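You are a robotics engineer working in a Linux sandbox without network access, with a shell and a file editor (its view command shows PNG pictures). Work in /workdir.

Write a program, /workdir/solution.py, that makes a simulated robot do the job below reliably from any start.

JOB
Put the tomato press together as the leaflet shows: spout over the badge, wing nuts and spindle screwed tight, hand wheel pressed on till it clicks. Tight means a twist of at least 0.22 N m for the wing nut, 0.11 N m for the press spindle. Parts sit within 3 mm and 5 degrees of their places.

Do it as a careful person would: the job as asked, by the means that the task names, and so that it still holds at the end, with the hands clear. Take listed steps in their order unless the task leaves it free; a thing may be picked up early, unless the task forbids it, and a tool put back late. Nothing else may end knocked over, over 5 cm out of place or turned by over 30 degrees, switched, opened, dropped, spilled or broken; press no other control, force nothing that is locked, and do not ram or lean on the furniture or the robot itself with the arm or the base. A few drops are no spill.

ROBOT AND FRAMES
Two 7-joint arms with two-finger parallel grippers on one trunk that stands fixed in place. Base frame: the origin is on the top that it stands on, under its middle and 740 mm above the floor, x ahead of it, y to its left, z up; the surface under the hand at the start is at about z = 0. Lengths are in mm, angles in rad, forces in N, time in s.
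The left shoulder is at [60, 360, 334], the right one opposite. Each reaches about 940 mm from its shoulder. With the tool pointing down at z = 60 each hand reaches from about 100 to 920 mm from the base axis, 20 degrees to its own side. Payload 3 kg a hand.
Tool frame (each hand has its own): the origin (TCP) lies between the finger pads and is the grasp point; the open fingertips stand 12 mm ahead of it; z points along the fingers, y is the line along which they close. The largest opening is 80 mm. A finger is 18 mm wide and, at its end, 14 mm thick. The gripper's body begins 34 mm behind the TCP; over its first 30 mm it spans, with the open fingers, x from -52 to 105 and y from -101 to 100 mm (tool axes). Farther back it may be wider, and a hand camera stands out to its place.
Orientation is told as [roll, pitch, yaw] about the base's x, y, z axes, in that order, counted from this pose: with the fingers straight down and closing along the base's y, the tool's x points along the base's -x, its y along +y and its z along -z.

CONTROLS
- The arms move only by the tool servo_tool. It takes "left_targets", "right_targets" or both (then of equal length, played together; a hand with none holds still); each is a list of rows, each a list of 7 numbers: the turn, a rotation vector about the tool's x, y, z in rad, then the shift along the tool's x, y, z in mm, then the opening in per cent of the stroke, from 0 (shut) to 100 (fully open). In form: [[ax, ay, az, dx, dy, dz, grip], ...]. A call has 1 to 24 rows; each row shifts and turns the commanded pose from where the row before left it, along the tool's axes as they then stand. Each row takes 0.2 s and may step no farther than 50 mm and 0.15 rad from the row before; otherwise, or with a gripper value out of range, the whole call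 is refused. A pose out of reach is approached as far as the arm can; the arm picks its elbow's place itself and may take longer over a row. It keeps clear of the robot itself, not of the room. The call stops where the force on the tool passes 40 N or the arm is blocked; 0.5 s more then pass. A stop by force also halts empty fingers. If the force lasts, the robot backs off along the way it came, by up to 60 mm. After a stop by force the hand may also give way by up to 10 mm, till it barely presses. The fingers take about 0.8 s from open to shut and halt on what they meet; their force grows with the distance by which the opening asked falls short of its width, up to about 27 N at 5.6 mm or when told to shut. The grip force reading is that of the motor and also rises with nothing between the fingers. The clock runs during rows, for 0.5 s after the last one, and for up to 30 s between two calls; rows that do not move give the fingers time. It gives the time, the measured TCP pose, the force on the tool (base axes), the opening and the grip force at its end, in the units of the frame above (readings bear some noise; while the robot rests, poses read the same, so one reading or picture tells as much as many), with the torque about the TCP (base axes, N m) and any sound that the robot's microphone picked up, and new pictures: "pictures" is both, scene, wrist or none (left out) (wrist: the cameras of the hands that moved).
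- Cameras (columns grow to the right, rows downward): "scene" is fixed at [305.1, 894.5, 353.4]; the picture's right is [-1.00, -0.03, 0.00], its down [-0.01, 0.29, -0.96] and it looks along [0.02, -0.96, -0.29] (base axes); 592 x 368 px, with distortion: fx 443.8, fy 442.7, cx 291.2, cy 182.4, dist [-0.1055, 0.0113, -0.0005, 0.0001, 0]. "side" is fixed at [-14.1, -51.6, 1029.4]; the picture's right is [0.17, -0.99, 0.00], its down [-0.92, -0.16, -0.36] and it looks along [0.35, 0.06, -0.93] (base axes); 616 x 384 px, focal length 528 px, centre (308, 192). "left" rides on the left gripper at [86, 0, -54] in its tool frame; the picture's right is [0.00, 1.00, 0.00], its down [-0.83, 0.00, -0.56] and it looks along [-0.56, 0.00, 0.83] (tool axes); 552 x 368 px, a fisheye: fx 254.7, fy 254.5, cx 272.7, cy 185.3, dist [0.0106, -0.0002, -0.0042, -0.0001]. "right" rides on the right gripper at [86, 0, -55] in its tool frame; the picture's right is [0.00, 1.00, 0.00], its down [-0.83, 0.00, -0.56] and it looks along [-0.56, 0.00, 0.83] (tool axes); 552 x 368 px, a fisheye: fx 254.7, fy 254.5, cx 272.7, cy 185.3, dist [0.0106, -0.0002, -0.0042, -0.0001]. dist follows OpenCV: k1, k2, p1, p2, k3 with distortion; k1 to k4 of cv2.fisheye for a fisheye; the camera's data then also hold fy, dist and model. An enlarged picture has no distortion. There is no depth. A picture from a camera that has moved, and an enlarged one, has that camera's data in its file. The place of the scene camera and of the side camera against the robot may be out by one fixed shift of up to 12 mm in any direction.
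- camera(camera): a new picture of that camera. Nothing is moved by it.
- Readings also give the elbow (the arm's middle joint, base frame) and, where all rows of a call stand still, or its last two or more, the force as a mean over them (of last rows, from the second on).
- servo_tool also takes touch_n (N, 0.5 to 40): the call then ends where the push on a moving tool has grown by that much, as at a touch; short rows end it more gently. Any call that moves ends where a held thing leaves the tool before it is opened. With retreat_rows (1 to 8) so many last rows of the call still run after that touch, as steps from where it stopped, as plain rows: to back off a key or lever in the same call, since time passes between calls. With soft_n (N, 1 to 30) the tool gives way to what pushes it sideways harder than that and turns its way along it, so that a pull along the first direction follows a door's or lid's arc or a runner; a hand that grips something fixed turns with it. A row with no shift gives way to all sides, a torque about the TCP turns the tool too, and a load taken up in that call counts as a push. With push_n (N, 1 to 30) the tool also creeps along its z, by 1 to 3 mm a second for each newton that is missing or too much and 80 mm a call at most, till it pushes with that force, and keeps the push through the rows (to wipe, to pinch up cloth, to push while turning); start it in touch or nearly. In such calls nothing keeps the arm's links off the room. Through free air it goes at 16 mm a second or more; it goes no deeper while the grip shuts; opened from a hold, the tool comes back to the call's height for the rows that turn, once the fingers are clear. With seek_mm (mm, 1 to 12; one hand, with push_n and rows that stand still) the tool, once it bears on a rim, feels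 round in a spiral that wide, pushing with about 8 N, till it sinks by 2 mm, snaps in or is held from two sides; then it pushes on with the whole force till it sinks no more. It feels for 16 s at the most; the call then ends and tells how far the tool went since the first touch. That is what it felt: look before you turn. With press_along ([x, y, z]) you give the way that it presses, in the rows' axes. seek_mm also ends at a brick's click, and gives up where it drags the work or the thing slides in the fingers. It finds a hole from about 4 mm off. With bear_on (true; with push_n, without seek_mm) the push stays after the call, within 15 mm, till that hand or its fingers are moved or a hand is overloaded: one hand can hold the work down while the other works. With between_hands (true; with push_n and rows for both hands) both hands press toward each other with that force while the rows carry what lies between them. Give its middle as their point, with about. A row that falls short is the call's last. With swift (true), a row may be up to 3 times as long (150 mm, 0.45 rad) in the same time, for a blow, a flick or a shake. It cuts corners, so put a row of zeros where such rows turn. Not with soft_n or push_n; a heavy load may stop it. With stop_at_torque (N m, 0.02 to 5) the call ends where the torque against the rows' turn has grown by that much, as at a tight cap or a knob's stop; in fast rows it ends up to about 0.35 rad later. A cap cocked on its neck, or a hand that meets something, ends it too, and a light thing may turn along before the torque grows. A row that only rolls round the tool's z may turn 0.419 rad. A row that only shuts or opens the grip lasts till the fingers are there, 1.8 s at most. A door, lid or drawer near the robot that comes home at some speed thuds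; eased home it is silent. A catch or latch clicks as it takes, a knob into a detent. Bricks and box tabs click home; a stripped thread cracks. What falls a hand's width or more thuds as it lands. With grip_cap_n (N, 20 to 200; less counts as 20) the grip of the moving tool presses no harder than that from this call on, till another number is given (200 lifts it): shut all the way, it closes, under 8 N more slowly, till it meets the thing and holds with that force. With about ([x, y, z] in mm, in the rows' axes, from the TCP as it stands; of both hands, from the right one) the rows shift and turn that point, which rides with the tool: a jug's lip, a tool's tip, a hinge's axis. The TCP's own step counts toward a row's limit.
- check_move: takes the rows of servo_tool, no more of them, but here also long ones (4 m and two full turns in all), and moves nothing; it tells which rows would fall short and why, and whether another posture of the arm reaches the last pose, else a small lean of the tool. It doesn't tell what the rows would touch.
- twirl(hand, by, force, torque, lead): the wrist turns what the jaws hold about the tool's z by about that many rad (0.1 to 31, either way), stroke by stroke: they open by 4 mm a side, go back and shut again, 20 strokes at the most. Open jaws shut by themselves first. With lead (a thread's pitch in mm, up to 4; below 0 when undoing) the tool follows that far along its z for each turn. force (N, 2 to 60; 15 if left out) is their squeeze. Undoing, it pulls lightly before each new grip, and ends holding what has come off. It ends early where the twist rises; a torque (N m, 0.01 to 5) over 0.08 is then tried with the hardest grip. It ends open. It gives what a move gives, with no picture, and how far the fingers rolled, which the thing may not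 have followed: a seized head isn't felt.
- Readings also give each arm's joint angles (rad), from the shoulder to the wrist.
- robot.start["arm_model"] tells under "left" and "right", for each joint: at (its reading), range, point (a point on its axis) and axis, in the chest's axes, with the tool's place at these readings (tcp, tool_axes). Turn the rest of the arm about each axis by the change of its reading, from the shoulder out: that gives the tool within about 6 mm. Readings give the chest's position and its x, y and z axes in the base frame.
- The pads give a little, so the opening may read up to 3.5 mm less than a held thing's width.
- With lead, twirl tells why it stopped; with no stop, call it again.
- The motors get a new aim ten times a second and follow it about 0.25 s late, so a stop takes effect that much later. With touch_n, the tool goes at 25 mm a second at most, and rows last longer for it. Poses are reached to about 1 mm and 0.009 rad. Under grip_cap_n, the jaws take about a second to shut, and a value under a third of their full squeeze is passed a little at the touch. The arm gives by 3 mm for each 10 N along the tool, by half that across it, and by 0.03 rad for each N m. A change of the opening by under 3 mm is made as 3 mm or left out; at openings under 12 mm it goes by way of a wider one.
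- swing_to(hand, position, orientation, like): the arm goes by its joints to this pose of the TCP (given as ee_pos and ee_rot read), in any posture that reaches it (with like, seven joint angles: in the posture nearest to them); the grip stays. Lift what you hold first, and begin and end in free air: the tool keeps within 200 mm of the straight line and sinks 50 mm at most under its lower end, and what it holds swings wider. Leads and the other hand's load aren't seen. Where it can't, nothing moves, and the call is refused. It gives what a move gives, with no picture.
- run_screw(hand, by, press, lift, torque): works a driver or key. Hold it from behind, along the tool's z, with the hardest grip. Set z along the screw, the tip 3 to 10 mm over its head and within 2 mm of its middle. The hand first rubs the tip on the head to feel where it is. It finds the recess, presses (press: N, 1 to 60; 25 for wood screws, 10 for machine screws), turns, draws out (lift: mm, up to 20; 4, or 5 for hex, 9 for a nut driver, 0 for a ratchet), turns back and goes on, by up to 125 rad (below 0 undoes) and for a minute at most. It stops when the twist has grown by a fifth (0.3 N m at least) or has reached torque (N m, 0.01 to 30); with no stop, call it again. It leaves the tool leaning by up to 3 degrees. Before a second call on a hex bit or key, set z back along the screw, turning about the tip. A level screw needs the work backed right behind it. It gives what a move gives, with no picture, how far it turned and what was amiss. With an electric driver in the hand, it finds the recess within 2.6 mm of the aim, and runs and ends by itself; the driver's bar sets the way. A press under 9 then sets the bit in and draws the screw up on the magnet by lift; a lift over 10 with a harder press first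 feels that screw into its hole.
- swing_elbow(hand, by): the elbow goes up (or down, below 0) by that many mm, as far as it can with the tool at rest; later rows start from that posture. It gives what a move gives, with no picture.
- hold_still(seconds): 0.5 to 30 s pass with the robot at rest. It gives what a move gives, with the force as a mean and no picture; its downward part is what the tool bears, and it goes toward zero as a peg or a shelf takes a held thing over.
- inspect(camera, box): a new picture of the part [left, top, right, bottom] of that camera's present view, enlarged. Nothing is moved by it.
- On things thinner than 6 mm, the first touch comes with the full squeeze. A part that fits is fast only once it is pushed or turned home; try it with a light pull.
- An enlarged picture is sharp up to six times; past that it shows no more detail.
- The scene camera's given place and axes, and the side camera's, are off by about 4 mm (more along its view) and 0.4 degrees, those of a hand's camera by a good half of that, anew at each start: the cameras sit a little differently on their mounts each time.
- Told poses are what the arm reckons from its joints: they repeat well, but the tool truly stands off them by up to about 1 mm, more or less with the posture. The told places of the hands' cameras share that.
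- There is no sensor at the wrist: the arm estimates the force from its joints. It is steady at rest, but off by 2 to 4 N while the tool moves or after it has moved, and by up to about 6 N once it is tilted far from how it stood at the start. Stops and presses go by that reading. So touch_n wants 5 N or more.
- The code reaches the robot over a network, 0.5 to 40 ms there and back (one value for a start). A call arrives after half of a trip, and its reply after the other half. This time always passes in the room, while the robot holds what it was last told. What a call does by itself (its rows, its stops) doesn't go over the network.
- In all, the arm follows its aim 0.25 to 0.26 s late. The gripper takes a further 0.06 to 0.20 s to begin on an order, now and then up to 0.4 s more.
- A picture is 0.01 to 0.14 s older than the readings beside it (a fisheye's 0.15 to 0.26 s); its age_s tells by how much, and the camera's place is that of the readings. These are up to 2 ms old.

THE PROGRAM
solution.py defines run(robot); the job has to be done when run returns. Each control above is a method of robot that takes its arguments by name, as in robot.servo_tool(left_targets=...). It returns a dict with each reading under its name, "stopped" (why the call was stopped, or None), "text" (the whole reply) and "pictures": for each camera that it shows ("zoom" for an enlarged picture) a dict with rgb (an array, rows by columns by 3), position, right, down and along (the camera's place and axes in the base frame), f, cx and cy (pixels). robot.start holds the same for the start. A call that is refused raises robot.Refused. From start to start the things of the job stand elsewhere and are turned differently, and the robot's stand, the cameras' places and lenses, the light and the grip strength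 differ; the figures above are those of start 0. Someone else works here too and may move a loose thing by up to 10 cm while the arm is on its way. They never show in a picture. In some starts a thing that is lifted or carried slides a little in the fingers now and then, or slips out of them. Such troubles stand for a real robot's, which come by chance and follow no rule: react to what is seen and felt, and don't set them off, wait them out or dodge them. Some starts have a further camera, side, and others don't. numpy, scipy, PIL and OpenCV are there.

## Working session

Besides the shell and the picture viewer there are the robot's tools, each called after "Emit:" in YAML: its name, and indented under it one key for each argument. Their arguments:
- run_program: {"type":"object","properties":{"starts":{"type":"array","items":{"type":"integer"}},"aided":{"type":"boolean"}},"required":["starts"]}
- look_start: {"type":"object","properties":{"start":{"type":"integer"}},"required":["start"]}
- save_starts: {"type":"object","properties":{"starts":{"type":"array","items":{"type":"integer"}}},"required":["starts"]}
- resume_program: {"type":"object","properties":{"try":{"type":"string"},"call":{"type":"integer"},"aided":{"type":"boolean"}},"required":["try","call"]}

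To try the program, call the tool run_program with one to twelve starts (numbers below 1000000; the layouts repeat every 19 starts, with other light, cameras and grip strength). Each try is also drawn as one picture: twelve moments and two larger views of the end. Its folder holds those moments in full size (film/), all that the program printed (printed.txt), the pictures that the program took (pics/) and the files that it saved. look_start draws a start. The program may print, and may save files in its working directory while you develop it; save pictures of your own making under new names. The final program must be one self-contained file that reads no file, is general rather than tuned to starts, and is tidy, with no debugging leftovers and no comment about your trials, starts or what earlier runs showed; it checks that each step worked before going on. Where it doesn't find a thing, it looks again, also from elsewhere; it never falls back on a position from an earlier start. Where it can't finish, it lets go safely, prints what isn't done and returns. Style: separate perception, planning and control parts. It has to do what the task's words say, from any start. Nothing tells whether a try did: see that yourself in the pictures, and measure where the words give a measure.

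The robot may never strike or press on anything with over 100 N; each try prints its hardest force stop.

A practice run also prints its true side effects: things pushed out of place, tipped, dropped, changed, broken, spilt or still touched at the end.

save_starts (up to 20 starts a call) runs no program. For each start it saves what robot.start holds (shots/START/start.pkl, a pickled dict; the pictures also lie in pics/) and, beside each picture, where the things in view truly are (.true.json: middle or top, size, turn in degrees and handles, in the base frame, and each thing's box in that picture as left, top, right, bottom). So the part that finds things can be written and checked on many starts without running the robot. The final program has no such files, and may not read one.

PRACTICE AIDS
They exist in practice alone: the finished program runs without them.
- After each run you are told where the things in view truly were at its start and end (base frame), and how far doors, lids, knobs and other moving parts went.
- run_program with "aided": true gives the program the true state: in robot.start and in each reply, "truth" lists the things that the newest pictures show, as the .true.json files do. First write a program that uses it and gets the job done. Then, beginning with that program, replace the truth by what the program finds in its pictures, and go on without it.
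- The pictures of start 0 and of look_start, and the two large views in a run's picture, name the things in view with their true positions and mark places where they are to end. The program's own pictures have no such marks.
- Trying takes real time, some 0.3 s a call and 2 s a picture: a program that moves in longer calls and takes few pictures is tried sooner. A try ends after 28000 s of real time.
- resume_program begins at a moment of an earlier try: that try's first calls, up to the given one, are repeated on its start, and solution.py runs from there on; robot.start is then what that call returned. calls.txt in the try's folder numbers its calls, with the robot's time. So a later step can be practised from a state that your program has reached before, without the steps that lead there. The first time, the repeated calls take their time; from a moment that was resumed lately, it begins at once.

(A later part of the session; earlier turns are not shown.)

```bash
cd /workdir; cat src/e_ascene.py src/e_bsearch.py
```

```text
class Scene:
    """What is known about the table."""

    def __init__(self):
        self.loose, self.built, self.boards, self.others = [], [], [], []
        self.walls = (690.0, -530.0)

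    def bodies(self, without=()):
        return [b for b in self.loose + self.built + self.boards + self.others if b not in without]

    def blockers(self, without=()):
        return [(b.shape, b.pose) for b in self.loose + self.built if b not in without]

    def part(self, kind):
        return next(b for b in self.built if b.kind == kind)

    def build(self, body):
        """From now on the body is a part of the press."""
        self.loose.remove(body)
        body.seat = inverse(self.built[0].pose) @ body.pose
        self.built.append(body)

    def press_shape(self):
        return joined((body.shape, body.seat) for body in self.built)

    def shift_press(self, change):
        for body in self.built:
            body.pose = change @ body.pose

    def flats(self):
        """The level tops on which things may lie: (body, height of its top)."""
        tops = {"base": BASE_TOP, "crossbar": 16.0, "drying board": BOARD_TOP, "peg board": BOARD_TOP}
        return [(b, b.pose[2, 3] + tops[b.kind]) for b in self.boards + self.built if b.kind in tops]

    def ground(self, points, inset=0.0):
        """The height of the top that lies under each point."""
        heights = np.zeros(len(points))
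        for body, top in self.flats():
            heights[body.covers(points, inset) & (points[:, 2] > top - 20)] = top
        for peg in self.pegs(WASHER_PEGS):
            heights[np.linalg.norm(points[:, :2] - peg[:2, 3], axis=1) < 7 - inset / 2] = WASHER_PEG_TOP
        return heights

    def clearance(self, body):
        """How far a body is above what it lies on."""
        points = body.surface(3.0)
        return (points[:, 2] - self.ground(points, 2.5)).min()

    def set_down(self, body):
        """Take out a small error in the height at which a loose body was seen."""
        clearance = self.clearance(body)
        if abs(clearance) < 6:
            body.pose = moved(body.pose, -clearance * UP)

    def resting_places(self, places):
        """Those of the places at which a thing could lie, each at the height of what it would lie on."""
        keep = (places[:, 0] < self.walls[0]) & (places[:, 1] > self.walls[1])
        places = places[keep]
        found = [places + self.ground(places + 20 * UP)[:, None] * UP]
        found += [places[body.covers(places)] + top * UP for body, top in self.flats() if top > 50]
        for peg in self.pegs(WASHER_PEGS):
            found.append(places[np.linalg.norm(places[:, :2] - peg[:2, 3], axis=1) < 12] + WASHER_PEG_TOP * UP)
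        return np.concatenate(found)

    def pegs(self, frames):
        return [board.pose @ frame for board in self.boards if board.kind == "peg board" for frame in frames]


# ======================================================================================
# Perception II: finding things on the table
# ======================================================================================

class Look(NamedTuple):
    """How a kind of thing appears: its colour, and how it may lie (tilts about its x axis, in degrees)."""

    tint: str
    tilts: tuple = (0,)
    round: bool = True
    mark: Shape = None      # a small piece of it that tells how it is turned
    turns: int = 1          # in how many ways it looks the same apart from that


LOOKS = {
    "leaflet": Look("grey", round=False),
    "drying board": Look("grey", round=False),
    "peg board": Look("grey", round=False, mark=Shape(SPINDLE_TUBE), turns=2),
    "base": Look("red", round=False, mark=Shape(BADGE), turns=2),
    "crossbar": Look("red", (0, 13, 26, 90), round=False),
    "basin": Look("grey", mark=Shape(SPOUT), turns=120),
    "drum": Look("grey", (0, 90)),
    "plate": Look("red", (0, 122)),
    "disc": Look("grey"),
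    "wheel": Look("grey", (0, 22, 43, 180)),
    "sleeve": Look("grey", (0, 90)),
    "washer": Look("grey"),
    "spindle": Look("grey", (90, 78)),
    "button": Look("brass", (0, 30, 90, 180)),
    "nut": Look("brass", (0, 85, 125, 180), round=False),
}
SURE, PLAUSIBLE = 0.56, 0.36    # likenesses
TABLE_AREA = np.array([[90.0, -620.0], [680.0, 660.0]])


def grid_over(area, step):
    axes = [np.arange(low, high, step) for low, high in zip(*area)]
    return np.stack(np.meshgrid(*axes, [0.0], indexing="ij"), -1).reshape(-1, 3)


def wood_chroma(views):
    """The colour of the table top, which fills most of these pictures."""
    ground = grid_over([(100, -480), (520, 560)], 10.0)
    chroma = np.concatenate([look_up(view.chroma, view.project(ground[view.shows(ground)])) for view in views])
    return np.median(chroma[chroma[:, 0] > np.percentile(chroma[:, 0], 45)], axis=0)


def facing_points(shape, pose, view, others):
    """Points of the shape's surface that the view shows, apart from those on its outline."""
    points = apply(pose, shape.surface(round(float(min(shape.reach / 7, 3 * np.ptp([shape.low, shape.high], axis=0).min())), 1)))
    points = points[view.shows(points)]
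    points = points[hidden_by(shape, pose, points + 30 * unit(points - view.eye), view.eye)]
    for blocker in [*view.blockers, *others]:
        points = points[~hidden_by(*blocker, points, view.eye)]
    return points


def tint_share(tint, shape, pose, views, others=()):
    values = [view.tint(tint, facing_points(shape, pose, view, others)) for view in views]
    return np.concatenate(values + [[0.0]]).mean()


def turned_by_mark(body, views, others, farthest):
    """The body's pose, turned about its axis so that its mark (spout, badge or tube) is where it shows."""
    look = LOOKS[body.kind]

    def merit(pose):
        blockers = [(body.shape, pose), *others]
        if body.kind == "base":
            return tint_share("grey", look.mark, pose, views, blockers)
        return (confirmed_edges(look.mark, pose, views, blockers, 2.0 if look.turns == 2 else 1.0) - 0.3).sum()

    angles = sorted(wrap(circle_of(look.turns)), key=abs)
    return max((body.pose @ rot_z(a) for a in angles if abs(a) <= farthest), key=merit)


def lying_poses(kind, tilt):
    """The poses in which a thing lies on the ground with this tilt, its middle over the origin."""
    shape = SHAPES[kind]
    pose = rot_x(math.radians(tilt)) @ shift(*-shape.middle)
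    pose = moved(pose, -apply(pose, shape.surface(6.0))[:, 2].min() * UP)
    return [pose] if LOOKS[kind].round and tilt % 180 == 0 else [rot_z(yaw) @ pose for yaw in circle_of(32)]


def likely_places(kind, views, places):
    """Those of the places around which the pictures have the colour of this kind of thing."""
    size = np.sort(SHAPES[kind].high - SHAPES[kind].low)
    around = [(0, 0, 0)] + [(math.cos(a), math.sin(a), 0) for a in circle_of(6)]
    points = places[:, None] + (0.3 if size[1] > 80 else 0.2) * size[1] * np.array(around) + min(size[0] / 2, 12) * UP
    total, count = np.zeros(len(places)), np.zeros(len(places))
    for view in views:
        shown = view.shows(points[:, 0], 8)
        total[shown] += view.tint(LOOKS[kind].tint, points[shown]).mean(1)
        count[shown] += 1
    return places[(count > 1) & (total > (0.3 if size[1] < 80 else 0.45) * count)]


@functools.lru_cache(maxsize=None)
def outline_from(kind, direction, distance):
    """A few points, and their tangents, of the edges that are seen from a place in the thing's frame."""
    shape = SHAPES[kind]
    eye = shape.middle + distance * unit(direction)
    points, tangents = shape.edges(eye, shape.reach / 6)
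    seen = np.flatnonzero(~hidden_by(shape, np.eye(4), points, eye))
    seen = seen[::len(seen) // 90 + 1]
    return points[seen], tangents[seen]


def outline_scores(kind, pose, places, view, maps, scale):
    """How well a thing's edges, shifted to each place, meet those of the picture: (sums, counts)."""
    middle = places.mean(0)
    sight = apply(inverse(pose), view.eye - middle) - SHAPES[kind].middle
    points, tangents = outline_from(kind, tuple(np.round(4 * unit(sight))), 450.0)
    points, tangents = apply(pose, points), tangents @ pose[:3, :3].T
    direction = view.project(middle + points + 0.2 * tangents) - view.project(middle + points)
    layers = np.round(np.arctan2(direction[:, 1], direction[:, 0]) / (math.pi / 8)).astype(np.int32) % 8
    offsets, points = ((p @ view.pose[:3, :3]).T.astype(np.float32) for p in (places - view.eye, points))
    x, y, z = offsets[:, :, None] + points[:, None]
    zoom = np.float32(view.focal * scale) / np.maximum(z, 1)
    columns, rows = ((v * zoom + np.float32(c * scale + 0.5)).astype(np.int32) for v, c in zip((x, y), view.centre))
    inside = (columns > 0) & (rows > 0) & (columns < maps.shape[2]) & (rows < maps.shape[1])
    values = maps.take((layers * maps.shape[1] + rows) * maps.shape[2] + columns, mode="clip")
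    return (values * inside).sum(1), inside.sum(1) + 0.15 * len(layers)


def peaks_of(scores, places, apart):
    first = np.argmax(scores)
    far = np.flatnonzero(np.linalg.norm(places - places[first], axis=1) > apart)
    return [first, far[np.argmax(scores[far])]] if len(far) else [first]


class Match(NamedTuple):
    body: Body
    likeness: float     # 0 to 1: the share of its edges and colour that the pictures confirm
    merit: float        # for comparing it with other readings of the same pictures


class Search:
    """Looks for one kind of thing in a set of pictures."""

    def __init__(self, kind, views, scene, area=TABLE_AREA, carried=(), without=()):
        """carried: bodies that stand on the thing; without: bodies of the scene to leave out of account."""
        self.kind, self.shape, self.views, self.scene, self.area = kind, SHAPES[kind], views, scene, area
        self.tolerance = float(np.clip(self.shape.reach / 11, 1.5, 12.0))
        self.known = scene.bodies(without)
        self.blockers, self.maps = scene.blockers(without), {}
        self.carried = [(body.shape, body.seat) for body in carried]
        self.least_colour = 0.2

    def tiles(self):
        """The places that are worth trying, in groups that are seen from much the same direction."""
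        places = grid_over(self.area, 1.4 * self.tolerance)
        if self.kind in GRASPS:
            places = self.scene.resting_places(places)
        for body in self.scene.others:
            places = places[~body.covers(places)]
        places = likely_places(self.kind, self.views, places)
        cells = places // max(120.0, 2 * self.shape.reach)
        tiles = np.unique(cells, axis=0, return_inverse=True)[1].ravel()
        return [places[tiles == k] for k in np.unique(tiles)]

    def rough_poses(self, tilt, count, near=()):
        """The likeliest poses with this tilt, anywhere or near the given points."""
        found = []
        for tile in self.tiles:
            if len(near):
                tile = tile[np.linalg.norm(tile[:, None, :2] - np.array(near)[:, :2], axis=-1).min(1) < 25]
            seeing = [view for view in self.views if view.shows(tile).sum() > 0.05 * len(tile)]
            for view in set(seeing) - set(self.maps):
                self.maps[view] = view.edge_maps(self.tolerance / view.pixel_size(tile[0]))
            for pose in lying_poses(self.kind, tilt) if seeing else ():
                sums, counts = sum(np.array(outline_scores(self.kind, pose, tile, v, *self.maps[v])) for v in seeing)
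                found += [(sums[k] / counts[k], moved(pose, tile[k])) for k in peaks_of(sums / counts, tile, self.shape.reach)]
        kept = []
        for _, pose in sorted(found, key=lambda item: -item[0]):
            rivals = [p for p in kept if np.linalg.norm(apply(p - pose, self.shape.middle)) < self.shape.reach]
            if len(kept) < count and len(rivals) < 2 and all(np.abs(p - pose)[:3, :3].max() > 0.6 for p in rivals):
                kept.append(pose)
        return kept

    def surroundings(self, pose):
        middle = apply(pose, self.shape.middle)
        return ([view for view in self.views if view.shows(middle, -0.6 * self.shape.reach / view.pixel_size(middle))],
                [b for b in self.blockers if np.linalg.norm(apply(b[1], b[0].middle) - middle) < 250]
                + [(shape, pose @ seat) for shape, seat in self.carried])

    def refined(self, pose, widest=None, level=None):
        """The best match near this pose. A thing that starts out level stays so."""
        views, others = self.surroundings(pose)
        level = abs(pose[2, 2]) > 0.99999 if level is None else level
        doubt = (1e-4, 1e-4, 0.3, 20, 20, 1.5) if level else (0.25, 0.25, 0.3, 6, 6, 3)
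        spreads = [s for s in (8.0, 4.0, 2.0) if s < (widest or 1.4 * self.tolerance)] + [1.0, 0.5]
        body = Body(self.kind, fit_pose(self.shape, pose, views, spreads, doubt, others))
        edges = confirmed_edges(self.shape, body.pose, views, others)
        colour = min(1.0, self.least_colour + tint_share(LOOKS[self.kind].tint, self.shape, body.pose, views, others) / 0.8)
        likeness = colour * edges.sum() / (len(edges) + 8)
        points = body.surface(6.0)
        clearance = abs((points[:, 2] - self.scene.ground(points)).min())
        merit = likeness + 0.1 * math.log(1 + len(edges) / max(len(views), 1)) + 0.04 * level
        return Match(body, likeness, merit - (0 if level else 0.025 * np.clip(clearance - 1.5, 0, 4)))

    def polished(self, match, turn_doubt=math.pi):
        """The match, or a better one right beside it."""
        body = match.body
        if LOOKS[self.kind].mark:
            match = self.refined(turned_by_mark(body, *self.surroundings(body.pose), turn_doubt), 1.5)
        starts = [moved(match.body.pose, 3 * np.array([math.cos(a), math.sin(a), 0])) for a in circle_of(4)]
        matches = [match] + [self.refined(pose, 1.5) for pose in starts]
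        if self.kind in GRASPS:
            matches.append(self.refined(match.body.pose, 2.5, level=False))
        return max(matches, key=lambda m: m.merit)

    def distinct(self, matches):
        kept = []
        for match in sorted(matches, key=lambda m: -m.merit):
            if not any(overlap(match.body, other) for other in self.known + [m.body for m in kept]):
                kept.append(match)
        return kept

    def best(self, count, hints=()):
        """Up to so many bodies. If the hints are borne out, no other pose is tried."""
        matches = [self.refined(pose) for pose in hints]
        if sum(m.likeness > SURE for m in self.distinct(matches)) >= count:
            return [m.body for m in self.distinct(matches)[:count]]
        for tilt in LOOKS[self.kind].tilts:
            sure = [m.body.middle for m in self.distinct(matches) if m.likeness > SURE]
            poses = self.rough_poses(tilt, 2 * count + 1) if len(sure) < count else self.rough_poses(tilt, 2 * count, sure)
            matches += [self.refined(pose) for pose in poses]
        matches = self.distinct(matches)
        matches[:count] = [self.polished(m) for m in matches[:count]]
        note(self.kind, [(round(m.likeness, 2), m.body.middle.round(), round(math.degrees(tilt_of(m.body.pose)))) for m in matches[:count + 1]])
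        return [m.body for m in matches[:count] if m.likeness > PLAUSIBLE]

    def mark_shows(self, match):
        mark, pose = LOOKS[self.kind].mark, match.body.pose
        return not mark or edge_support(mark, pose, self.views, [(self.shape, pose), *self.blockers], 0.7) > 0.5

    def close_up(self, pose):
        """The best match in close views of a thing that should lie at this pose. Colour counts for
        little here, as polished parts mirror what is around them."""
        self.least_colour = 0.7
        match = self.polished(max((self.refined(pose, widest) for widest in (1.5, 5.0)), key=lambda m: m.merit), 0.25)
        if match.likeness < 0.7 or not self.mark_shows(match):
            poses = [pose for tilt in LOOKS[self.kind].tilts for pose in self.rough_poses(tilt, 3)]
            match = self.polished(max([match] + [self.refined(pose) for pose in poses], key=lambda m: m.merit))
        return match if self.mark_shows(match) else match._replace(likeness=0.0)


def overlap(body, other):
    """Whether two bodies claim the same place."""
    apart = np.linalg.norm(body.middle - other.middle)
    if "board" in body.kind:
        return other.shape.reach > 160 and other.covers(body.surface(12.0)).mean() > 0.1
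    if body.kind == other.kind:
        return apart < 0.8 * np.sort(body.shape.high - body.shape.low)[1]
    return "board" not in other.kind and apart < body.shape.reach + other.shape.reach and \
        other.shape.contains(apply(inverse(other.pose), body.surface(6.0)), 1.0).mean() > 0.15


def table_edge(views, axis, distances, span):
    """Where the wood ends along a base axis: that of the distances at which it gives way to grey."""
    steps = []
    for view in views:
        points = np.zeros((len(distances), len(span), 3))
        points[..., axis], points[..., 1 - axis] = distances[:, None], span
        grey = np.where(view.shows(points), look_up(view.chroma, view.project(points))[..., 0], np.nan)
        steps.append(grey[:-6] - grey[6:])
    steps = np.concatenate(steps, 1)
    seen = np.isfinite(steps).sum(1)
    drop = np.clip(np.nan_to_num(steps), -0.2, 0.2).sum(1) / (seen + 20)
    note("edge", axis, distances[3 + np.argmax(drop)], drop.max())
    return distances[3 + np.argmax(drop)] if drop.max() > 0.03 else None


def usual_poses(kind, scene):
    """Where parts of this kind are kept when they are on their pegs."""
    pegs = {"sleeve": (SLEEVE_PEGS, BOARD_TOP), "washer": (WASHER_PEGS, WASHER_PEG_TOP)}
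    frames, height = pegs.get(kind, ((), 0))
    return [moved(peg, height * UP) for peg in scene.pegs(frames)]


def read_walls(scene, views):
    front = table_edge(views, 0, np.arange(620, 1000, 2.0), np.arange(-500, 600, 10.0))
    side = table_edge(views, 1, np.arange(-470, -900, -2.0), np.arange(100, 680, 10.0))
    scene.walls = (front - 3 if front else scene.walls[0], side + 3 if side else scene.walls[1])


def read_table(scene, views, wide_views, held=None):
    """Bring the scene up to date from pictures of the whole table. Returns whether they show the press."""
    before, scene.loose = [body for body in scene.loose if body is not held], []
    present = [body.kind for body in scene.built + [held] if body]
    if not scene.others:
        scene.others = Search("leaflet", views + wide_views, scene).best(1)
    boards, scene.boards = scene.boards, []
    for kind in ("drying board", "peg board"):
        known = [board for board in boards if board.kind == kind]
        scene.boards += Search(kind, views, scene).best(1, [board.pose for board in known]) or known
    press, scene.built = scene.built, []
    found = Search("base", views, scene, carried=press[1:]).best(1, [base.pose for base in press[:1]])
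    for body in scene.boards + found:
        body.pose = moved(body.pose, -body.pose[2, 3] * UP)
    scene.built = press or found
    if found:
        scene.shift_press(found[0].pose @ inverse(scene.built[0].pose))
    for kind in LOOKS:
        count = sum(fit.kind == kind for fit in LEAFLET_STEPS) - present.count(kind)
        if kind in GRASPS and count:
            hints = [body.pose for body in before if body.kind == kind] + usual_poses(kind, scene)
            scene.loose += Search(kind, views, scene).best(count, hints)
    for body in scene.loose:
        scene.set_down(body)
    scene.loose += [held] if held else []
    return bool(found)
```

```bash
cd /workdir; cat src/e_planning.py
```

```text
# ======================================================================================
# Planning: free space, postures and paths
# ======================================================================================

MAST = Shape(cylinder(60, 0, 80), box(-40, 90, -26, 26, 0, 125), cylinder(30, 0, 900, frame=shift(-45)))
SHELF_DEPTH, SHELF_UNDERSIDE = 260.0, 725.0
PEDESTAL_RADIUS = 76.0


# Postures in which an arm waits: the usual one, and another for when the press stands close to its shoulder.
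PARKINGS = {"left": np.array([[-0.6, -0.75, 0, 2.35, 0, 1.54, 0], [-1.9, -0.35, 0, 2.35, 0, 2.0, 0]]),
            "right": np.array([[0.0, -0.75, 0, 2.35, 0, 1.54, 0], [-0.4, -0.75, 0, 2.35, 0, 1.54, 0]])}


def parking_for(arm, scene):
    """The waiting posture that leaves the other hand room to turn above the press's columns."""
    options = PARKINGS[arm.side]
    if not scene.built:
        return options[0]
    above = apply(scene.built[0].pose, [(x, 0, z) for x in COLUMNS for z in (250, 330, 400)])
    room = nearest(arm.balls(arm.frames(options))[0], above)
    return options[np.argmax(np.minimum(room, 190.0))]


class HeightMap:
    """The height of everything that stands on the table, seen from above."""

    CORNER, SIZE, CELL = np.array([-150.0, -750.0]), np.array([960.0, 1620.0]), 1.5
    BLOCK = 8

    def __init__(self, bodies):
        self.heights = np.zeros((self.SIZE / self.CELL).astype(int), np.float32)
        for points in [MAST.surface(4.0)] + [b.surface(4.0 if b.shape.reach > 200 else 1.4) for b in bodies]:
            np.maximum.at(self.heights, self.cells(points, self.CELL, self.heights), points[:, 2])
        self._grown = {}

    def raised(self, height, nearest_x):
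        """The map as if things of this height stood everywhere beyond the given x."""
        result, first = copy.copy(self), int((nearest_x - self.CORNER[0]) / self.CELL)
        result.heights, result._grown = self.heights.copy(), {}
        result.heights[first:] = np.maximum(self.heights[first:], height)
        return result

    def cells(self, points, size, grid):
        index = ((points[..., :2] - self.CORNER) / size).astype(np.int32)
        return np.clip(index[..., 0], 0, grid.shape[0] - 1), np.clip(index[..., 1], 0, grid.shape[1] - 1)

    def height(self, points, margin):
        """The greatest height within the margin around each point."""
        if margin not in self._grown:
            width = 2 * int(round(margin / self.CELL)) + 1
            disc = cv2.getStructuringElement(cv2.MORPH_ELLIPSE, (width, width))
            self._grown[margin] = cv2.dilate(self.heights, disc)
        return self._grown[margin][self.cells(points, self.CELL, self.heights)]

    def ball_height(self, centres, radius):
        """The lowest height that a ball's centre may have at each place."""
        size = self.CELL * self.BLOCK
        if ("ball", radius) not in self._grown:
            rows, columns = self.heights.shape
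            coarse = self.heights.reshape(rows // self.BLOCK, self.BLOCK, -1, self.BLOCK).max((1, 3))
            n = int(radius / size) + 1
            padded, grown = np.pad(coarse, n), np.zeros_like(coarse)
            for i, j in itertools.product(range(-n, n + 1), repeat=2):
                gap = max(0.0, math.hypot(i, j) - 0.7) * size
                if gap < radius:
                    window = padded[n + i:n + i + len(coarse), n + j:n + j + coarse.shape[1]]
                    grown = np.maximum(grown, window + math.sqrt(radius ** 2 - gap ** 2))
            self._grown["ball", radius] = grown
        grown = self._grown["ball", radius]
        return grown[self.cells(centres, size, grown)]


def transform_all(poses, points):
    return points.astype(np.float32) @ poses[:, :3, :3].transpose(0, 2, 1).astype(np.float32) \
        + poses[:, None, :3, 3].astype(np.float32)


def nearest(first, second):
    """For each of n sets of points, the least distance to another set (or to its own n-th set)."""
    second = second[None] if second.ndim == 2 else second
    return np.sqrt(((first[:, :, None] - second[:, None]) ** 2).sum(-1).min((1, 2)))


def finger_points(gap, step):
    return np.concatenate([apply(frame, FINGER.surface(step)) for frame in finger_frames(gap)])


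class FreeSpace:
    """What one arm may do while the other arm and all things stand still."""

    def __init__(self, heights, walls, arm, other_arm, other_joints):
        self.heights, self.arm = heights, arm
        self.front_wall, self.side_wall = walls
        self.pedestals = np.array([arm.shoulder[:2], other_arm.shoulder[:2]])
        balls, hand = other_arm.balls(other_arm.frames(other_joints))
        self.other = np.concatenate([balls[0], hand[0]])

    def _above(self, points, margin, rise):
        return (points[..., 2] > self.heights.height(points, margin) + rise).all(1)

    def _from_walls(self, points):
        return np.minimum(self.front_wall - points[..., 0], points[..., 1] - self.side_wall).min(1)

    def _from_shelf(self, points):
        return np.hypot(np.maximum(0, self.front_wall - SHELF_DEPTH - points[..., 0]),
                        np.maximum(0, SHELF_UNDERSIDE - points[..., 2])).min(1)

    def fingers_free(self, poses, gap, margin):
        return self._above(transform_all(poses, finger_points(gap, 3.0)), margin, 0.7)

    def hand_free(self, poses, gap, margin):
        """Whether the hand fits at each pose; the fingers may come nearer to things than its body."""
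        poses = np.asarray(poses)
        free = self.fingers_free(poses, gap, margin)
        for step in (18.0, 7.0):
            body = transform_all(poses[free], HAND.surface(step))
            free[free] = self._above(body, margin + 4.0, margin + 1.0) & (self._from_walls(body) > 30)
        return free

    def _room(self, frames):
        """The least room, beyond a basic allowance, between this arm and walls, shelf and robot."""
        balls, hand = self.arm.balls(frames)
        big, small = self.arm.BALL_RADIUS, self.arm.HAND_BALL_RADIUS
        room = [self._from_walls(balls[:, 2:]) - big - 12, self._from_walls(hand) - small - 12,
                self._from_shelf(balls) - big, self._from_shelf(hand) - small - 25,
                SHELF_UNDERSIDE - hand[..., 2].max(1) - small,
                nearest(balls[:, 2:], self.other) - 2 * big - 12, nearest(hand, self.other) - big - small - 12,
                (nearest(balls[:, -6:], balls[:, :3]) - 2 * big + 8) / 2.5, nearest(hand, balls[:, :10]) - big - small - 5]
        for points, radius in ((balls[:, 9:], big - 20), (hand, small - 10)):
            off_axis = np.linalg.norm(points[:, :, None, :2] - self.pedestals, axis=-1).min(-1)
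            room.append(np.maximum(off_axis - PEDESTAL_RADIUS, points[..., 2] - 400).min(1) - radius)
        return np.min(room, axis=0)

    def _arm_above(self, frames, margin):
        outer = self.arm.balls(frames)[0][:, 2:-1]
        return (outer[..., 2] > self.heights.ball_height(outer, self.arm.BALL_RADIUS + margin)).all(1)

    def arm_free(self, joints, margin=12.0, room=None):
        joints = np.atleast_2d(joints)
        frames = self.arm.frames(joints)
        return self._arm_above(frames, margin) & (self.arm.slack(joints) > 0.02) \
            & (self._room(frames) > (margin if room is None else room))

    def hovers(self, tools, points, margin=12.0):
        """Whether the given points of hand and load are well above all things at each tool pose."""
        return self._above(transform_all(np.asarray(tools), points), margin + 10, margin + 6)

    def travel_free(self, joints, points, margin=12.0, room=None):
        joints = np.atleast_2d(joints)
        free = self.arm_free(joints, margin, room)
        free[free] = self.hovers(self.arm.frames(joints[free])[:, 7], points, margin)
        return free

    def welcome(self, joints):
        """Whether postures are well away from those that the robot has refused."""
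        refused = np.reshape(self.arm.shunned, (-1, 7))
        return (np.linalg.norm(np.atleast_2d(joints)[:, None] - refused, axis=-1) > 0.25).all(1)

    def strain(self, joints):
        """A measure of how awkward postures are."""
        frames = self.arm.frames(joints)
        axes = frames[:, :7, :3, 2]
        jacobian = np.concatenate([np.cross(axes, frames[:, 7:, :3, 3] - frames[:, :7, :3, 3]) / 400, axes], 2)
        agility = np.linalg.svd(jacobian, compute_uv=False)[:, -1]
        near_limit = np.maximum(0, 0.4 - np.minimum(joints - self.arm.limits[:, 0], self.arm.limits[:, 1] - joints))
        return (12 * (near_limit ** 2).sum(1) + 12 * np.maximum(0, 0.22 - agility)
                + np.maximum(0, 600 - frames[:, 3, 2, 3]) / 150
                + np.maximum(0, 25 - self._room(frames)) / 15
                + 0.25 * (joints[:, [0, 2]] ** 2).sum(1) + 0.08 * joints[:, 4] ** 2)

    def best_postures(self, poses, near=None, wrist_room=False):
        """For each pose the best free posture and its cost; the cost is infinite where there is none."""
        best, cost = np.zeros((len(poses), 7)), np.full(len(poses), np.inf)
        if len(poses):
            index, joints = self.arm.postures(poses)
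            keep = (np.abs(joints[:, [0, 2, 4]]) < 2.2).all(1)
            keep[keep] = self.arm_free(joints[keep], 8.0, 5.0) & self.welcome(joints[keep])
            index, joints = index[keep], joints[keep]
            costs = self.strain(joints)
            if wrist_room:
                costs += 3.0 * np.abs(joints[:, 6] - self.arm.stroke_start)
            if near is not None:
                costs += 0.15 * np.linalg.norm(joints - near, axis=1)
            order = np.argsort(-costs)
            best[index[order]], cost[index[order]] = joints[order], costs[order]
        return best, cost

    def lookout(self, eye, aim, near, points):
        """A posture in which the hand's camera looks from about this place at the aim, or None."""
        poses, misses = [], []
        for offset in ((0, 0, 0), (0, 0, 40), (30, 0, 0), (-30, 0, 0), (0, 30, 0), (0, -30, 0)):
            camera = shift(*np.add(eye, offset))
            along = unit(aim - camera[:3, 3])
            for sign in (1, -1):
                right = unit(np.cross(np.cross(along, (0, sign, 0)), along))
                camera[:3, :3] = np.c_[right, np.cross(along, right), along]
                poses.append(camera @ rot_x(-0.19) @ inverse(CAMERA_MOUNT))
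                misses.append(np.linalg.norm(offset) / 40)
        joints, costs = self.best_postures(poses, near)
        order = [k for k in np.argsort(costs + misses) if costs[k] < np.inf]
        return next((joints[k] for k in order if self.travel_free(joints[k], points)[0]), None)

    def glide(self, joints, goal):
        """The posture after a straight move of the tool, or None if the arm is not free all the way."""
        start = self.arm.tool(joints)
        length = np.linalg.norm(goal[:3, 3] - start[:3, 3]) + 150 * np.linalg.norm(rotation_vector(inverse(start) @ goal))
        passed = [joints]
        for share in spaced(0.0, 1.0, 30 / max(length, 1.0))[1:]:
            passed.append(self.arm.follow(passed[-1], blend(start, goal, share)))
            if passed[-1] is None or np.abs(passed[-1] - passed[-2]).max() > 0.5:
                return None
        room = min(3.0, self._room(self.arm.frames(joints))[0] - 1)
        return passed[-1] if self.arm_free(np.array(passed[1:]), 4.0, room).all() else None

    def way_free(self, joints, way, points):
        """Whether the tool may move straight from pose to pose, near to where it hovers."""
        for start, end in zip(way, way[1:]):
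            if not self.hovers([blend(start, end, share) for share in np.linspace(0, 1, 9)[1:]], points, 2.0).all():
                return False
            joints = self.glide(joints, end)
            if joints is None:
                return False
        return True

    def rise_clear(self, joints, points, least):
        """The posture straight above this one from which the arm may travel, or None."""
        tool = self.arm.tool(joints)
        for lift in least + np.arange(0, 260, 20):
            raised = moved(tool, lift * UP)
            if self.hovers([raised], points, 13.0)[0]:
                hover = self.glide(joints, raised)
                if hover is None or self.travel_free(hover, points, room=-math.inf)[0]:
                    return hover
        return None

    def above(self, joints, points):
        """This posture if the arm may travel from it, else one straight above it, else None."""
        return joints if self.travel_free(joints, points, 9.0, -math.inf)[0] else self.rise_clear(joints, points, 10)

    def _line_free(self, start, end, points):
        steps = int(np.abs((end - start) * [1, 1, 1, 1, 0.6, 0.6, 0.3]).sum() / 0.04) + 2
        line = np.linspace(start, end, steps + 1)[1:-1]
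        room = min(9.0, self._room(self.arm.frames([start, end])).min() - 1)
        if self.welcome([start, end]).all() and not self.welcome(line).all():
            return False
        return all(self.travel_free(part, points, 7.0, room).all() for part in (line[::5], line))

    def path(self, start, goal, points):
        """Joint waypoints from start to goal (two random trees, then cut short), or None."""
        if self._line_free(start, goal, points):
            return [goal]
        random = np.random.default_rng(len(self.arm.shunned))
        trees = [[[start]], [[goal]]]
        for attempt in range(1500):
            branches = trees[attempt % 2]
            anchor = branches[random.integers(len(branches))][-1] if attempt % 3 == 2 else \
                start + random.uniform() * (goal - start)
            target = anchor + random.normal(0, random.uniform(0.15, min(0.3 + attempt / 100, 1.2)), 7)
            if not (self.travel_free(target, points)[0] and self.welcome(target)[0]):
                continue
            reached = []
            for tree in trees:
                for branch in sorted(tree, key=lambda b: np.linalg.norm(b[-1] - target) + 0.3 * len(b))[:2]:
                    if self._line_free(branch[-1], target, points):
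                        reached.append(branch + [target])
                        tree.append(reached[-1])
                        break
            if len(reached) == 2:
                return self._shorten(reached[0] + reached[1][-2::-1], points, random)[1:]
        return None

    def _shorten(self, path, points, random):
        for _ in range(25):
            k = int(random.integers(1, len(path) - 1))
            if self._line_free(path[k - 1], path[k + 1], points):
                path = path[:k] + path[k + 1:]
                if len(path) == 2:
                    break
                continue
            share = random.uniform(0.2, 0.8)
            between = path[k - 1] + share * (path[k + 1] - path[k - 1])
            nearer = path[k] + random.uniform(0.1, 0.5, 7) * (between - path[k])
            if self.travel_free(nearer, points, 9.0)[0] and self._line_free(path[k - 1], nearer, points) \
                    and self._line_free(nearer, path[k + 1], points):
                path[k] = nearer
        return path
```

```bash
cd /workdir; cat src/e_zgrasps.py
```

```text
# ======================================================================================
# Planning II: grips, and the moves that bring a part to its place
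# ======================================================================================

PAD_MIDDLE = 3.4


class Grasp(NamedTuple):
    pose: np.ndarray     # of the tool, in the part's frame
    width: float
    cost: float = 0.0

    @property
    def straight(self):
        """Whether the hand is in line with the part."""
        return self.pose[2, 2] < -0.997 and np.linalg.norm(self.pose[:2, 3]) < 4.0


def pinches(point, width, leans, spins=(0.0,), depths=(PAD_MIDDLE, 6.0, 8.0), cost=0.0):
    """Grips across a point of a part. The depth is how far ahead of the TCP that point lies."""
    return [Grasp(shift(*point) @ rot_z(spin) @ rot_y(lean) @ TOOL_DOWN @ shift(z=-depth), width,
                  cost + 0.6 * abs(lean) + 0.25 * (depth - depths[0]))
            for lean in np.radians(leans) for spin in spins for depth in depths]


SLIGHT_LEANS = (0, -15, 15, -30, 30, 45)
ALL_LEANS = (0, *[sign * lean for lean in (15, 30, 40, 50, 62, 75, 90, 110, 130) for sign in (1, -1)])
QUARTER = math.pi / 2
GRASPS = {
    "basin": pinches((0, 0, 9), 10, (0, -15, 15), np.radians(range(30, 151, 20)), (8.5,))
    + pinches((0, 0, 9), 10, (0,), np.radians(range(-180, 1, 30)), (8.5,), cost=2.5),
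    "disc": pinches((0, 0, 18), 23.6, SLIGHT_LEANS),
    "drum": pinches((0, 46.6, 57), 3.0, (0, -15, 15, 30), (0.0, math.pi), (PAD_MIDDLE,)),
    "plate": pinches((0, 0, 46), 23.6, SLIGHT_LEANS + (-45, 60, -60, 75, 90), depths=(PAD_MIDDLE,)),
    "button": pinches((0, 0, 8), 24, ALL_LEANS, depths=(6.0, 8.0)),
    "sleeve": pinches((0, 0, 104), 20, (0,), depths=(PAD_MIDDLE,))
    + pinches((0, 0, 97), 20, ALL_LEANS[1:15], depths=(PAD_MIDDLE, 6.0), cost=0.5),
    "crossbar": pinches((0, 0, 9), 32, SLIGHT_LEANS[:5], depths=(5.0, 7.0))
    + pinches((28, 0, 9), 32, SLIGHT_LEANS[:5], (0.0, math.pi), (5.0, 7.0), cost=2.0)
    + pinches((0, 0, 21), 27.8, (0,), (QUARTER,), (9.9,), cost=4.0),
    "washer": pinches((0, 0, 1.5), 22, (0, -15, 15), depths=(8.0, 9.5, 11.3)),
    "nut": pinches((0, 0, 15), 41.5, ALL_LEANS + (150, -150, 180), (QUARTER,), (PAD_MIDDLE, 6.0, 8.0, 9.2))
    + [Grasp(shift(z=7) @ rot_x(QUARTER) @ g.pose, 14.5, g.cost)
       for g in pinches((0, 0, 0), 14.5, (0,), (0.0, math.pi), (6.0,), cost=3.0)],
    "spindle": pinches((0, 0, 46), 23.6, ALL_LEANS)
    + pinches((0, 0, 22), 12.5, (-90, 90), depths=(PAD_MIDDLE,), cost=3.0),
    "wheel": pinches((0, 0, 20), 56, SLIGHT_LEANS + (-45,), depths=(PAD_MIDDLE, 6.0)),
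}
# With the fingers on both sides of its hub, a wing nut is turned by its wings as with a spanner.
WING_FORK = pinches((0, 0, 12.6), 18.5, (0,), depths=(PAD_MIDDLE,))
FORK_LAG = 0.65    # how far the wings then trail behind the hand


def pad_contacts(points, spots):
    """Where the pads meet a part's points (tool axes) if the TCP is at each of the spots (x, z):
    the y of both pads, how far inside its pad the worse contact lies, and how skew the two contacts are."""
    x, z = points[:, 0] - spots[:, :1], points[:, 2] - spots[:, 1:]
    inside = np.minimum(8.8 - np.abs(x), np.minimum(11.2 - z, z + 5.3))
    swept, recess = (np.abs(x) < 10.5) & (z < 13), np.maximum(0, -0.5 * (z + 6))
    ends, margins, spans = [], [], []
    for side in (-1, 1):
        reach = np.where(swept, side * points[:, 1] - recess, -1e3)
        touching = reach > reach.max(1, keepdims=True) - 0.3
        ends.append(side * reach.max(1))
        margins.append(np.where(touching & swept, inside, -9).max(1))
        spans.append([[np.where(touching, sign * v, -1e3).max(1) for v in (x, z)] for sign in (-1, 1)])
    apart = np.maximum(0, -np.minimum(np.add(spans[0][0], spans[1][1]), np.add(spans[0][1], spans[1][0])))
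    return *ends, np.minimum(*margins), np.hypot(*apart) / np.maximum(ends[1] - ends[0], 1.0)


def closing_frames(body, swerves):
    """Frames whose y axes are the lines worth closing along: the part's own axes, and those made level."""
    frames = []
    for (x, y, z), swerve in itertools.product(body.pose[:3, :3].T, swerves):
        if abs(z) < 0.6:
            across = shift(*body.middle[:2]) @ rot_z(math.atan2(y, x) - QUARTER + swerve)
            frames += [across @ rot_x(roll) for roll in spaced(0.0, math.asin(z), 0.12)[:3] if roll == 0 or abs(roll) > 0.04]
    return frames


def improvised_grasps(body, heights, swerves, pitches):
    """Grips on a part as it happens to lie, for which the fingertips have room."""
    reach, grasps = body.shape.reach, []
    points = body.surface(1.2 if reach < 30 else 2.5).astype(np.float32)
    tips = finger_points(0.02, 3.0)
    tips = tips[tips[:, 2] > FINGER_TIP - 1]
    for ground, pitch in itertools.product(closing_frames(body, swerves), np.radians(pitches)):
        frame, across = ground @ rot_y(pitch) @ TOOL_DOWN, min(reach / 2, 40.0)
        levels = apply(inverse(ground), points)[:, 2]
        levels = spaced(max(levels.min() + 9, levels.max() - 22), max(levels.max() + 6, levels.min() + 18), 0.7)
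        spots = apply(inverse(frame) @ ground, [(u + 5 * math.sin(pitch), 0, level)
                                                for u in np.linspace(-across, across, 11) for level in levels])
        local = apply(inverse(frame), points).astype(np.float32)
        first, second, margin, skew = pad_contacts(local, spots[:, ::2].astype(np.float32))
        spots[:, 1], widths = (first + second) / 2, second - first
        off_middle = np.linalg.norm((apply(frame, spots + (0, 0, PAD_MIDDLE)) - body.middle)[:, :2], axis=1)
        costs = 1.0 + 0.6 * abs(pitch) + 0.9 * np.maximum(0, 4.5 - margin) + 6 * skew + 0.06 * off_middle
        valid = np.flatnonzero((margin > 1.0) & (skew < 0.3) & (widths > 2.5) & (widths < FULL_GAP - 8))
        for play in (-0.5, 3.5):
            spread = np.sign(tips[:, 1:2]) * (0, 1, 0) * (widths[valid, None, None] / 2 + play)
            ends = apply(frame, spots[valid, None] + tips + spread)
            valid = valid[(ends[..., 2] > heights.height(ends, 1.5) + 0.8).all(1)]
        kept = []
        for k in valid[np.argsort(costs[valid])]:
            if len(kept) < 2 and all(np.linalg.norm(spots[k] - spots[other]) > 3 for other in kept):
                kept.append(k)
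        grasps += [Grasp(inverse(body.pose) @ frame @ shift(*spots[k]) @ rot_z(spin), widths[k], costs[k])
                   for k in kept for spin in (0, math.pi)]
    return grasps


class Place(NamedTuple):
    """Somewhere for a part to be: all the poses that will do."""

    poses: list
    entry: float = 0.0
    drop: float = 0.0
    support: Body = None
    straight: bool = False     # whether the hand must be in line with the part
    cost: float = 0.0


class Hold(NamedTuple):
    """A hand on a part."""

    part: np.ndarray
    grasp: Grasp
    opening: float
    rise: float
    cost: float
    joints: np.ndarray = None
    hover: np.ndarray = None

    @property
    def tool(self):
        return moved(self.part @ self.grasp.pose, self.rise * UP)


class Move(NamedTuple):
    side: str
    pick: Hold
    put: Hold
    place: Place

    @property
    def cost(self):
        return self.pick.cost + self.put.cost + self.pick.grasp.cost + self.place.cost


def hand_points(gap, load=None, grasp=None):
    """Points on the hand, and on a shape that it holds, in the tool's frame."""
    points = [HAND.surface(12.0), finger_points(gap, 8.0)]
    if load is not None:
        points.append(apply(inverse(grasp), load.surface(9.0)))
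    return np.concatenate(points)


def clears_part(shape, hold):
    """Whether the open hand can come straight down to its hold without touching the part."""
    points = np.concatenate([finger_points(hold.opening, 3.0), PALM])
    lifted = apply(hold.grasp.pose, points) + np.array([-1.2, 2, 5, 9, 14, 22, 34])[:, None, None] * hold.part[2, :3]
    return not shape.contains(lifted, -1.5).any()


class MovePlanner:
    """Finds the first of the moves that take one part to its goal."""

    def __init__(self, body, spaces, grasps=None):
        self.body, self.spaces, self.grasps = body, spaces, grasps or GRASPS[body.kind]
        self.start = self._place_at(body.pose)
        self._fitting, self._reached = {}, {}

    def improvise(self, thorough=False):
        """Also consider the grips that suit the part only as it lies now."""
        options = ((0.0, -0.27, 0.27), range(-56, 57, 8)) if thorough else ((0.0,), range(-45, 46, 15))
        self.grasps = self.grasps + improvised_grasps(self.body, self.spaces["left"].heights, *options)

    def start_in_hand(self, side, grasp):
        """Plan from the part being held already."""
        self.start, self.grasps = Place([]), self.grasps + [grasp]
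        hold, key = Hold(self.body.pose, grasp, grasp.width, 0.0, 0.0), (id(self.start), len(self.grasps) - 1)
        self._fitting[key] = self.start, [hold]
        self._reached.update({(s, *key): hold if s == side else None for s in SIDES})

    def _fitting_holds(self, place, index):
        """The holds with one grasp for which the hand has room."""
        key = id(place), index
        if key not in self._fitting:
            grasp, space, holds = self.grasps[index], self.spaces["left"], {}
            tools = np.reshape(place.poses, (-1, 4, 4)) @ grasp.pose
            for rise, play in itertools.product(sorted({0.0, place.drop / 2, place.drop}), (6.0, 3.5)):
                opening = min(max(grasp.width + 2 * play, 13.0), FULL_GAP)
                todo = np.array([k for k, tool in enumerate(tools) if k not in holds and tool[2, 2] < 0.2], int)
                poses = shift(z=rise) @ tools[todo]
                fits = space.hand_free(poses, opening, 1.5)
                fits[fits] = space.fingers_free(poses[fits], grasp.width - 1, 0.0)
                roomy = space.hand_free(poses[fits], opening, 4.5)
                for k, easy in zip(todo[fits], roomy):
                    cost = 0.2 * rise + 0.2 * (6 - play) + (0.0 if easy else 1.0) + 0.5 * (1 + tools[k, 2, 2])
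                    cost += 4.0 * abs(tools[k, 2, 1])
                    holds[k] = Hold(place.poses[k], grasp, opening, rise, cost)
            self._fitting[key] = place, sorted(holds.values(), key=lambda hold: hold.cost)
        return self._fitting[key][1]

    def _best_hold(self, side, place, index):
        key = side, id(place), index
        if key not in self._reached:
            space, holds = self.spaces[side], self._fitting_holds(place, index)
            joints, strain = space.best_postures([hold.tool for hold in holds], wrist_room=place.straight)
            ranked = [hold._replace(joints=q, cost=hold.cost + s) for hold, q, s in zip(holds, joints, strain) if s < np.inf]
            ranked.sort(key=lambda hold: hold.cost)
            checked = (self._with_hover(space, hold, place) for hold in ranked[:8])
            self._reached[key] = next((hold for hold in checked if hold), None)
        return self._reached[key]

    def _with_hover(self, space, hold, place):
        for opening in (hold.opening, hold.opening + 10):
            hold = hold._replace(opening=min(opening, FULL_GAP))
            if clears_part(self.body.shape, hold) and space.hand_free([hold.tool], hold.opening, 1.5)[0]:
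                points = hand_points(hold.opening, self.body.shape, hold.grasp.pose)
                hover = space.rise_clear(hold.joints, points, max(place.entry + 20, 45))
                return None if hover is None else hold._replace(hover=hover)
        return None

    def carry(self, start, end):
        """The cheapest single move between two places, or None."""
        bounds = []
        for index, grasp in enumerate(self.grasps):
            if (grasp.straight or not end.straight) and self._fitting_holds(start, index) \
                    and self._fitting_holds(end, index):
                least = sum(self._fitting_holds(place, index)[0].cost for place in (start, end))
                bounds.append((least + grasp.cost + end.cost, index))
        best = None
        for bound, index in sorted(bounds):
            if best and best.cost < bound + 1.5:
                break
            for side in self.spaces:
                pick = self._best_hold(side, start, index)
                put = pick and self._best_hold(side, end, index)
                if put and (not best or Move(side, pick, put, end).cost < best.cost):
                    best = Move(side, pick, put, end)
        return best

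    def _place_at(self, pose):
        return Place(look_alikes(self.body.kind, pose))

    def _by_way_of(self, start, stands, goal):
        best = None
        for stand in stands:
            if best and best.cost < stand.cost + 6:
                break
            move = self.carry(start, stand)
            if move and (not best or move.cost < best.cost) and self.carry(self._place_at(move.put.part), goal):
                best = move
        return best

    def first_move(self, goal, stands, spots):
        """Straight to the goal; else to a stand where the part is gripped anew; else to an open spot."""
        move = self.carry(self.start, goal) or self._by_way_of(self.start, stands(), goal)
        for spot in [] if move else spots():
            move = self.carry(self.start, spot)
            there = move and self._place_at(move.put.part)
            if move and (self.carry(there, goal) or self._by_way_of(there, stands(), goal)):
                return move
            move = None
        return move

    def any_move(self, places):
        return next(filter(None, (self.carry(self.start, place) for place in places)), None)

    def hold_from_above(self):
        """The side, and its hold, with which to turn or press the part where it is; or None."""
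        place = Place(look_alikes(self.body.kind, upright(self.body.pose)), straight=True)
        index = next(k for k, grasp in enumerate(self.grasps) if grasp.straight)
        holds = [(side, self._best_hold(side, place, index)) for side in self.spaces]
        return min((found for found in holds if found[1]), key=lambda found: found[1].cost, default=None)


def plan_move(body, goal, scene, spaces, holder=None):
    """The next move for a part, or None. holder: the side and the grasp, if it is held already."""
    planner, heights = MovePlanner(body, spaces), spaces["left"].heights
    stands = functools.lru_cache(None)(lambda: stands_for(body, scene, heights))
    spots = functools.lru_cache(None)(lambda: spots_for(body, scene, heights))
    if holder:
        planner.start_in_hand(*holder)
    elif tilt_of(body.pose) > 0.05:
        planner.improvise()
    move = planner.first_move(goal, stands, spots)
    if not move and not holder:
        planner.improvise(thorough=True)
        move = planner.first_move(goal, stands, spots)
    return move or planner.any_move(spots() if holder else [])


def all_yaws(pose):
    return [shift(*pose[:3, 3]) @ rot_z(a) @ placed(pose, (0, 0, 0)) for a in circle_of(24)]


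def goal_of(fit, scene):
    """Where a part is to be brought; screwing or pressing it home comes after that."""
    mate = scene.part(fit.mate)
    pose = moved(upright(mate.pose) @ shift(*fit.seat), fit.stand_off * UP)
    inward = (scene.part("base").pose - pose)[:3, 3] * (1, 1, 0)
    pose = moved(pose, unit(inward) * min(fit.play, np.linalg.norm(inward)))
    poses = look_alikes(fit.kind, pose) if fit.kind in ("basin", "crossbar") else all_yaws(shift(*pose[:3, 3]))
    return Place(poses, fit.entry - fit.stand_off, fit.drop, mate, straight=fit.kind in ("spindle", "wheel"))


def height_over_seat(body, fit, scene):
    """How far a part is above its seat, if it is in line with it and turned the right way; else infinity."""
    seat = upright(scene.part(fit.mate).pose) @ shift(*fit.seat)
    offset = inverse(seat) @ body.pose
    turned = fit.kind == "basin" and abs(yaw_of(offset)) > 0.07
    if turned or np.linalg.norm(offset[:2, 3]) > 2.6 or tilt_of(offset) > 0.075 or offset[2, 3] < -3.0:
        return math.inf
    return offset[2, 3]


def ground_points(scene, near):
    """Points on the boards and on the table between them, the nearest ones first."""
    across = [board.pose[1, 3] for board in scene.boards] or [0.0]
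    points = grid_over([(170, min(across) - 90), (530, max(across) + 90)], 45.0)
    points = points[np.argsort(np.linalg.norm(points - near, axis=1))]
    return points + scene.ground(points + BOARD_TOP * UP)[:, None] * UP


def has_room(shape, pose, scene, heights, margin):
    """Whether a part at this pose has level, empty ground under and around it."""
    points = apply(pose, shape.surface(9.0))
    level = points[:, 2].min()
    return heights.height(points, margin).max() < level + 2 and \
        scene.ground(points * (1, 1, 0) + BOARD_TOP * UP, 8.0).min() > level - 3


def spread_out(places, apart):
    """Those of the (point, anything) pairs that are not close to an earlier one."""
    kept = []
    for point, value in places:
        if all(np.linalg.norm(point - other) > apart for other in kept):
            kept.append(point)
            yield point, value


def stands_for(body, scene, heights):
    """Where a part may be stood upright, to be gripped anew from above."""
    if body.kind in ("spindle", "sleeve"):
        tubes = [board for board in scene.boards if (body.kind, board.kind) == ("spindle", "peg board")]
        return [Place(all_yaws(shift(*apply(board.pose @ TUBE, (0, 0, 10)))), 32.0, support=board) for board in tubes]
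    options = ((point, [pose for pose in all_yaws(shift(*point)) if has_room(body.shape, pose, scene, heights, 14.0)])
               for point in ground_points(scene, body.middle))
    stands = []
    for point, poses in spread_out((option for option in options if option[1]), 80.0):
        groups = [[pose] for pose in poses[::2]] if body.kind == "basin" else [poses]
        stands += [Place(group, cost=3.0 + np.linalg.norm(point - body.middle) / 300) for group in groups]
    return stands


def spots_for(body, scene, heights):
    """Where a part may be laid down as it lies now, but with room around it."""
    def poses_at(point):
        for yaw in circle_of(4):
            pose = rot_z(yaw - yaw_of(body.pose @ rot_y(-QUARTER))) @ body.pose
            pose = moved(pose, point - apply(pose, body.shape.middle))
            pose = moved(pose, (point[2] - apply(pose, body.shape.surface(3.0))[:, 2].min()) * UP)
            if has_room(body.shape, pose, scene, heights, 27.0):
                yield pose

    options = ((point, list(poses_at(point))) for point in ground_points(scene, (360, 0.7 * body.middle[1], 0)))
    spread = spread_out((option for option in options if option[1]), 80.0)
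    return [Place([pose], drop=6.0) for _, poses in itertools.islice(spread, 7) for pose in poses]
```

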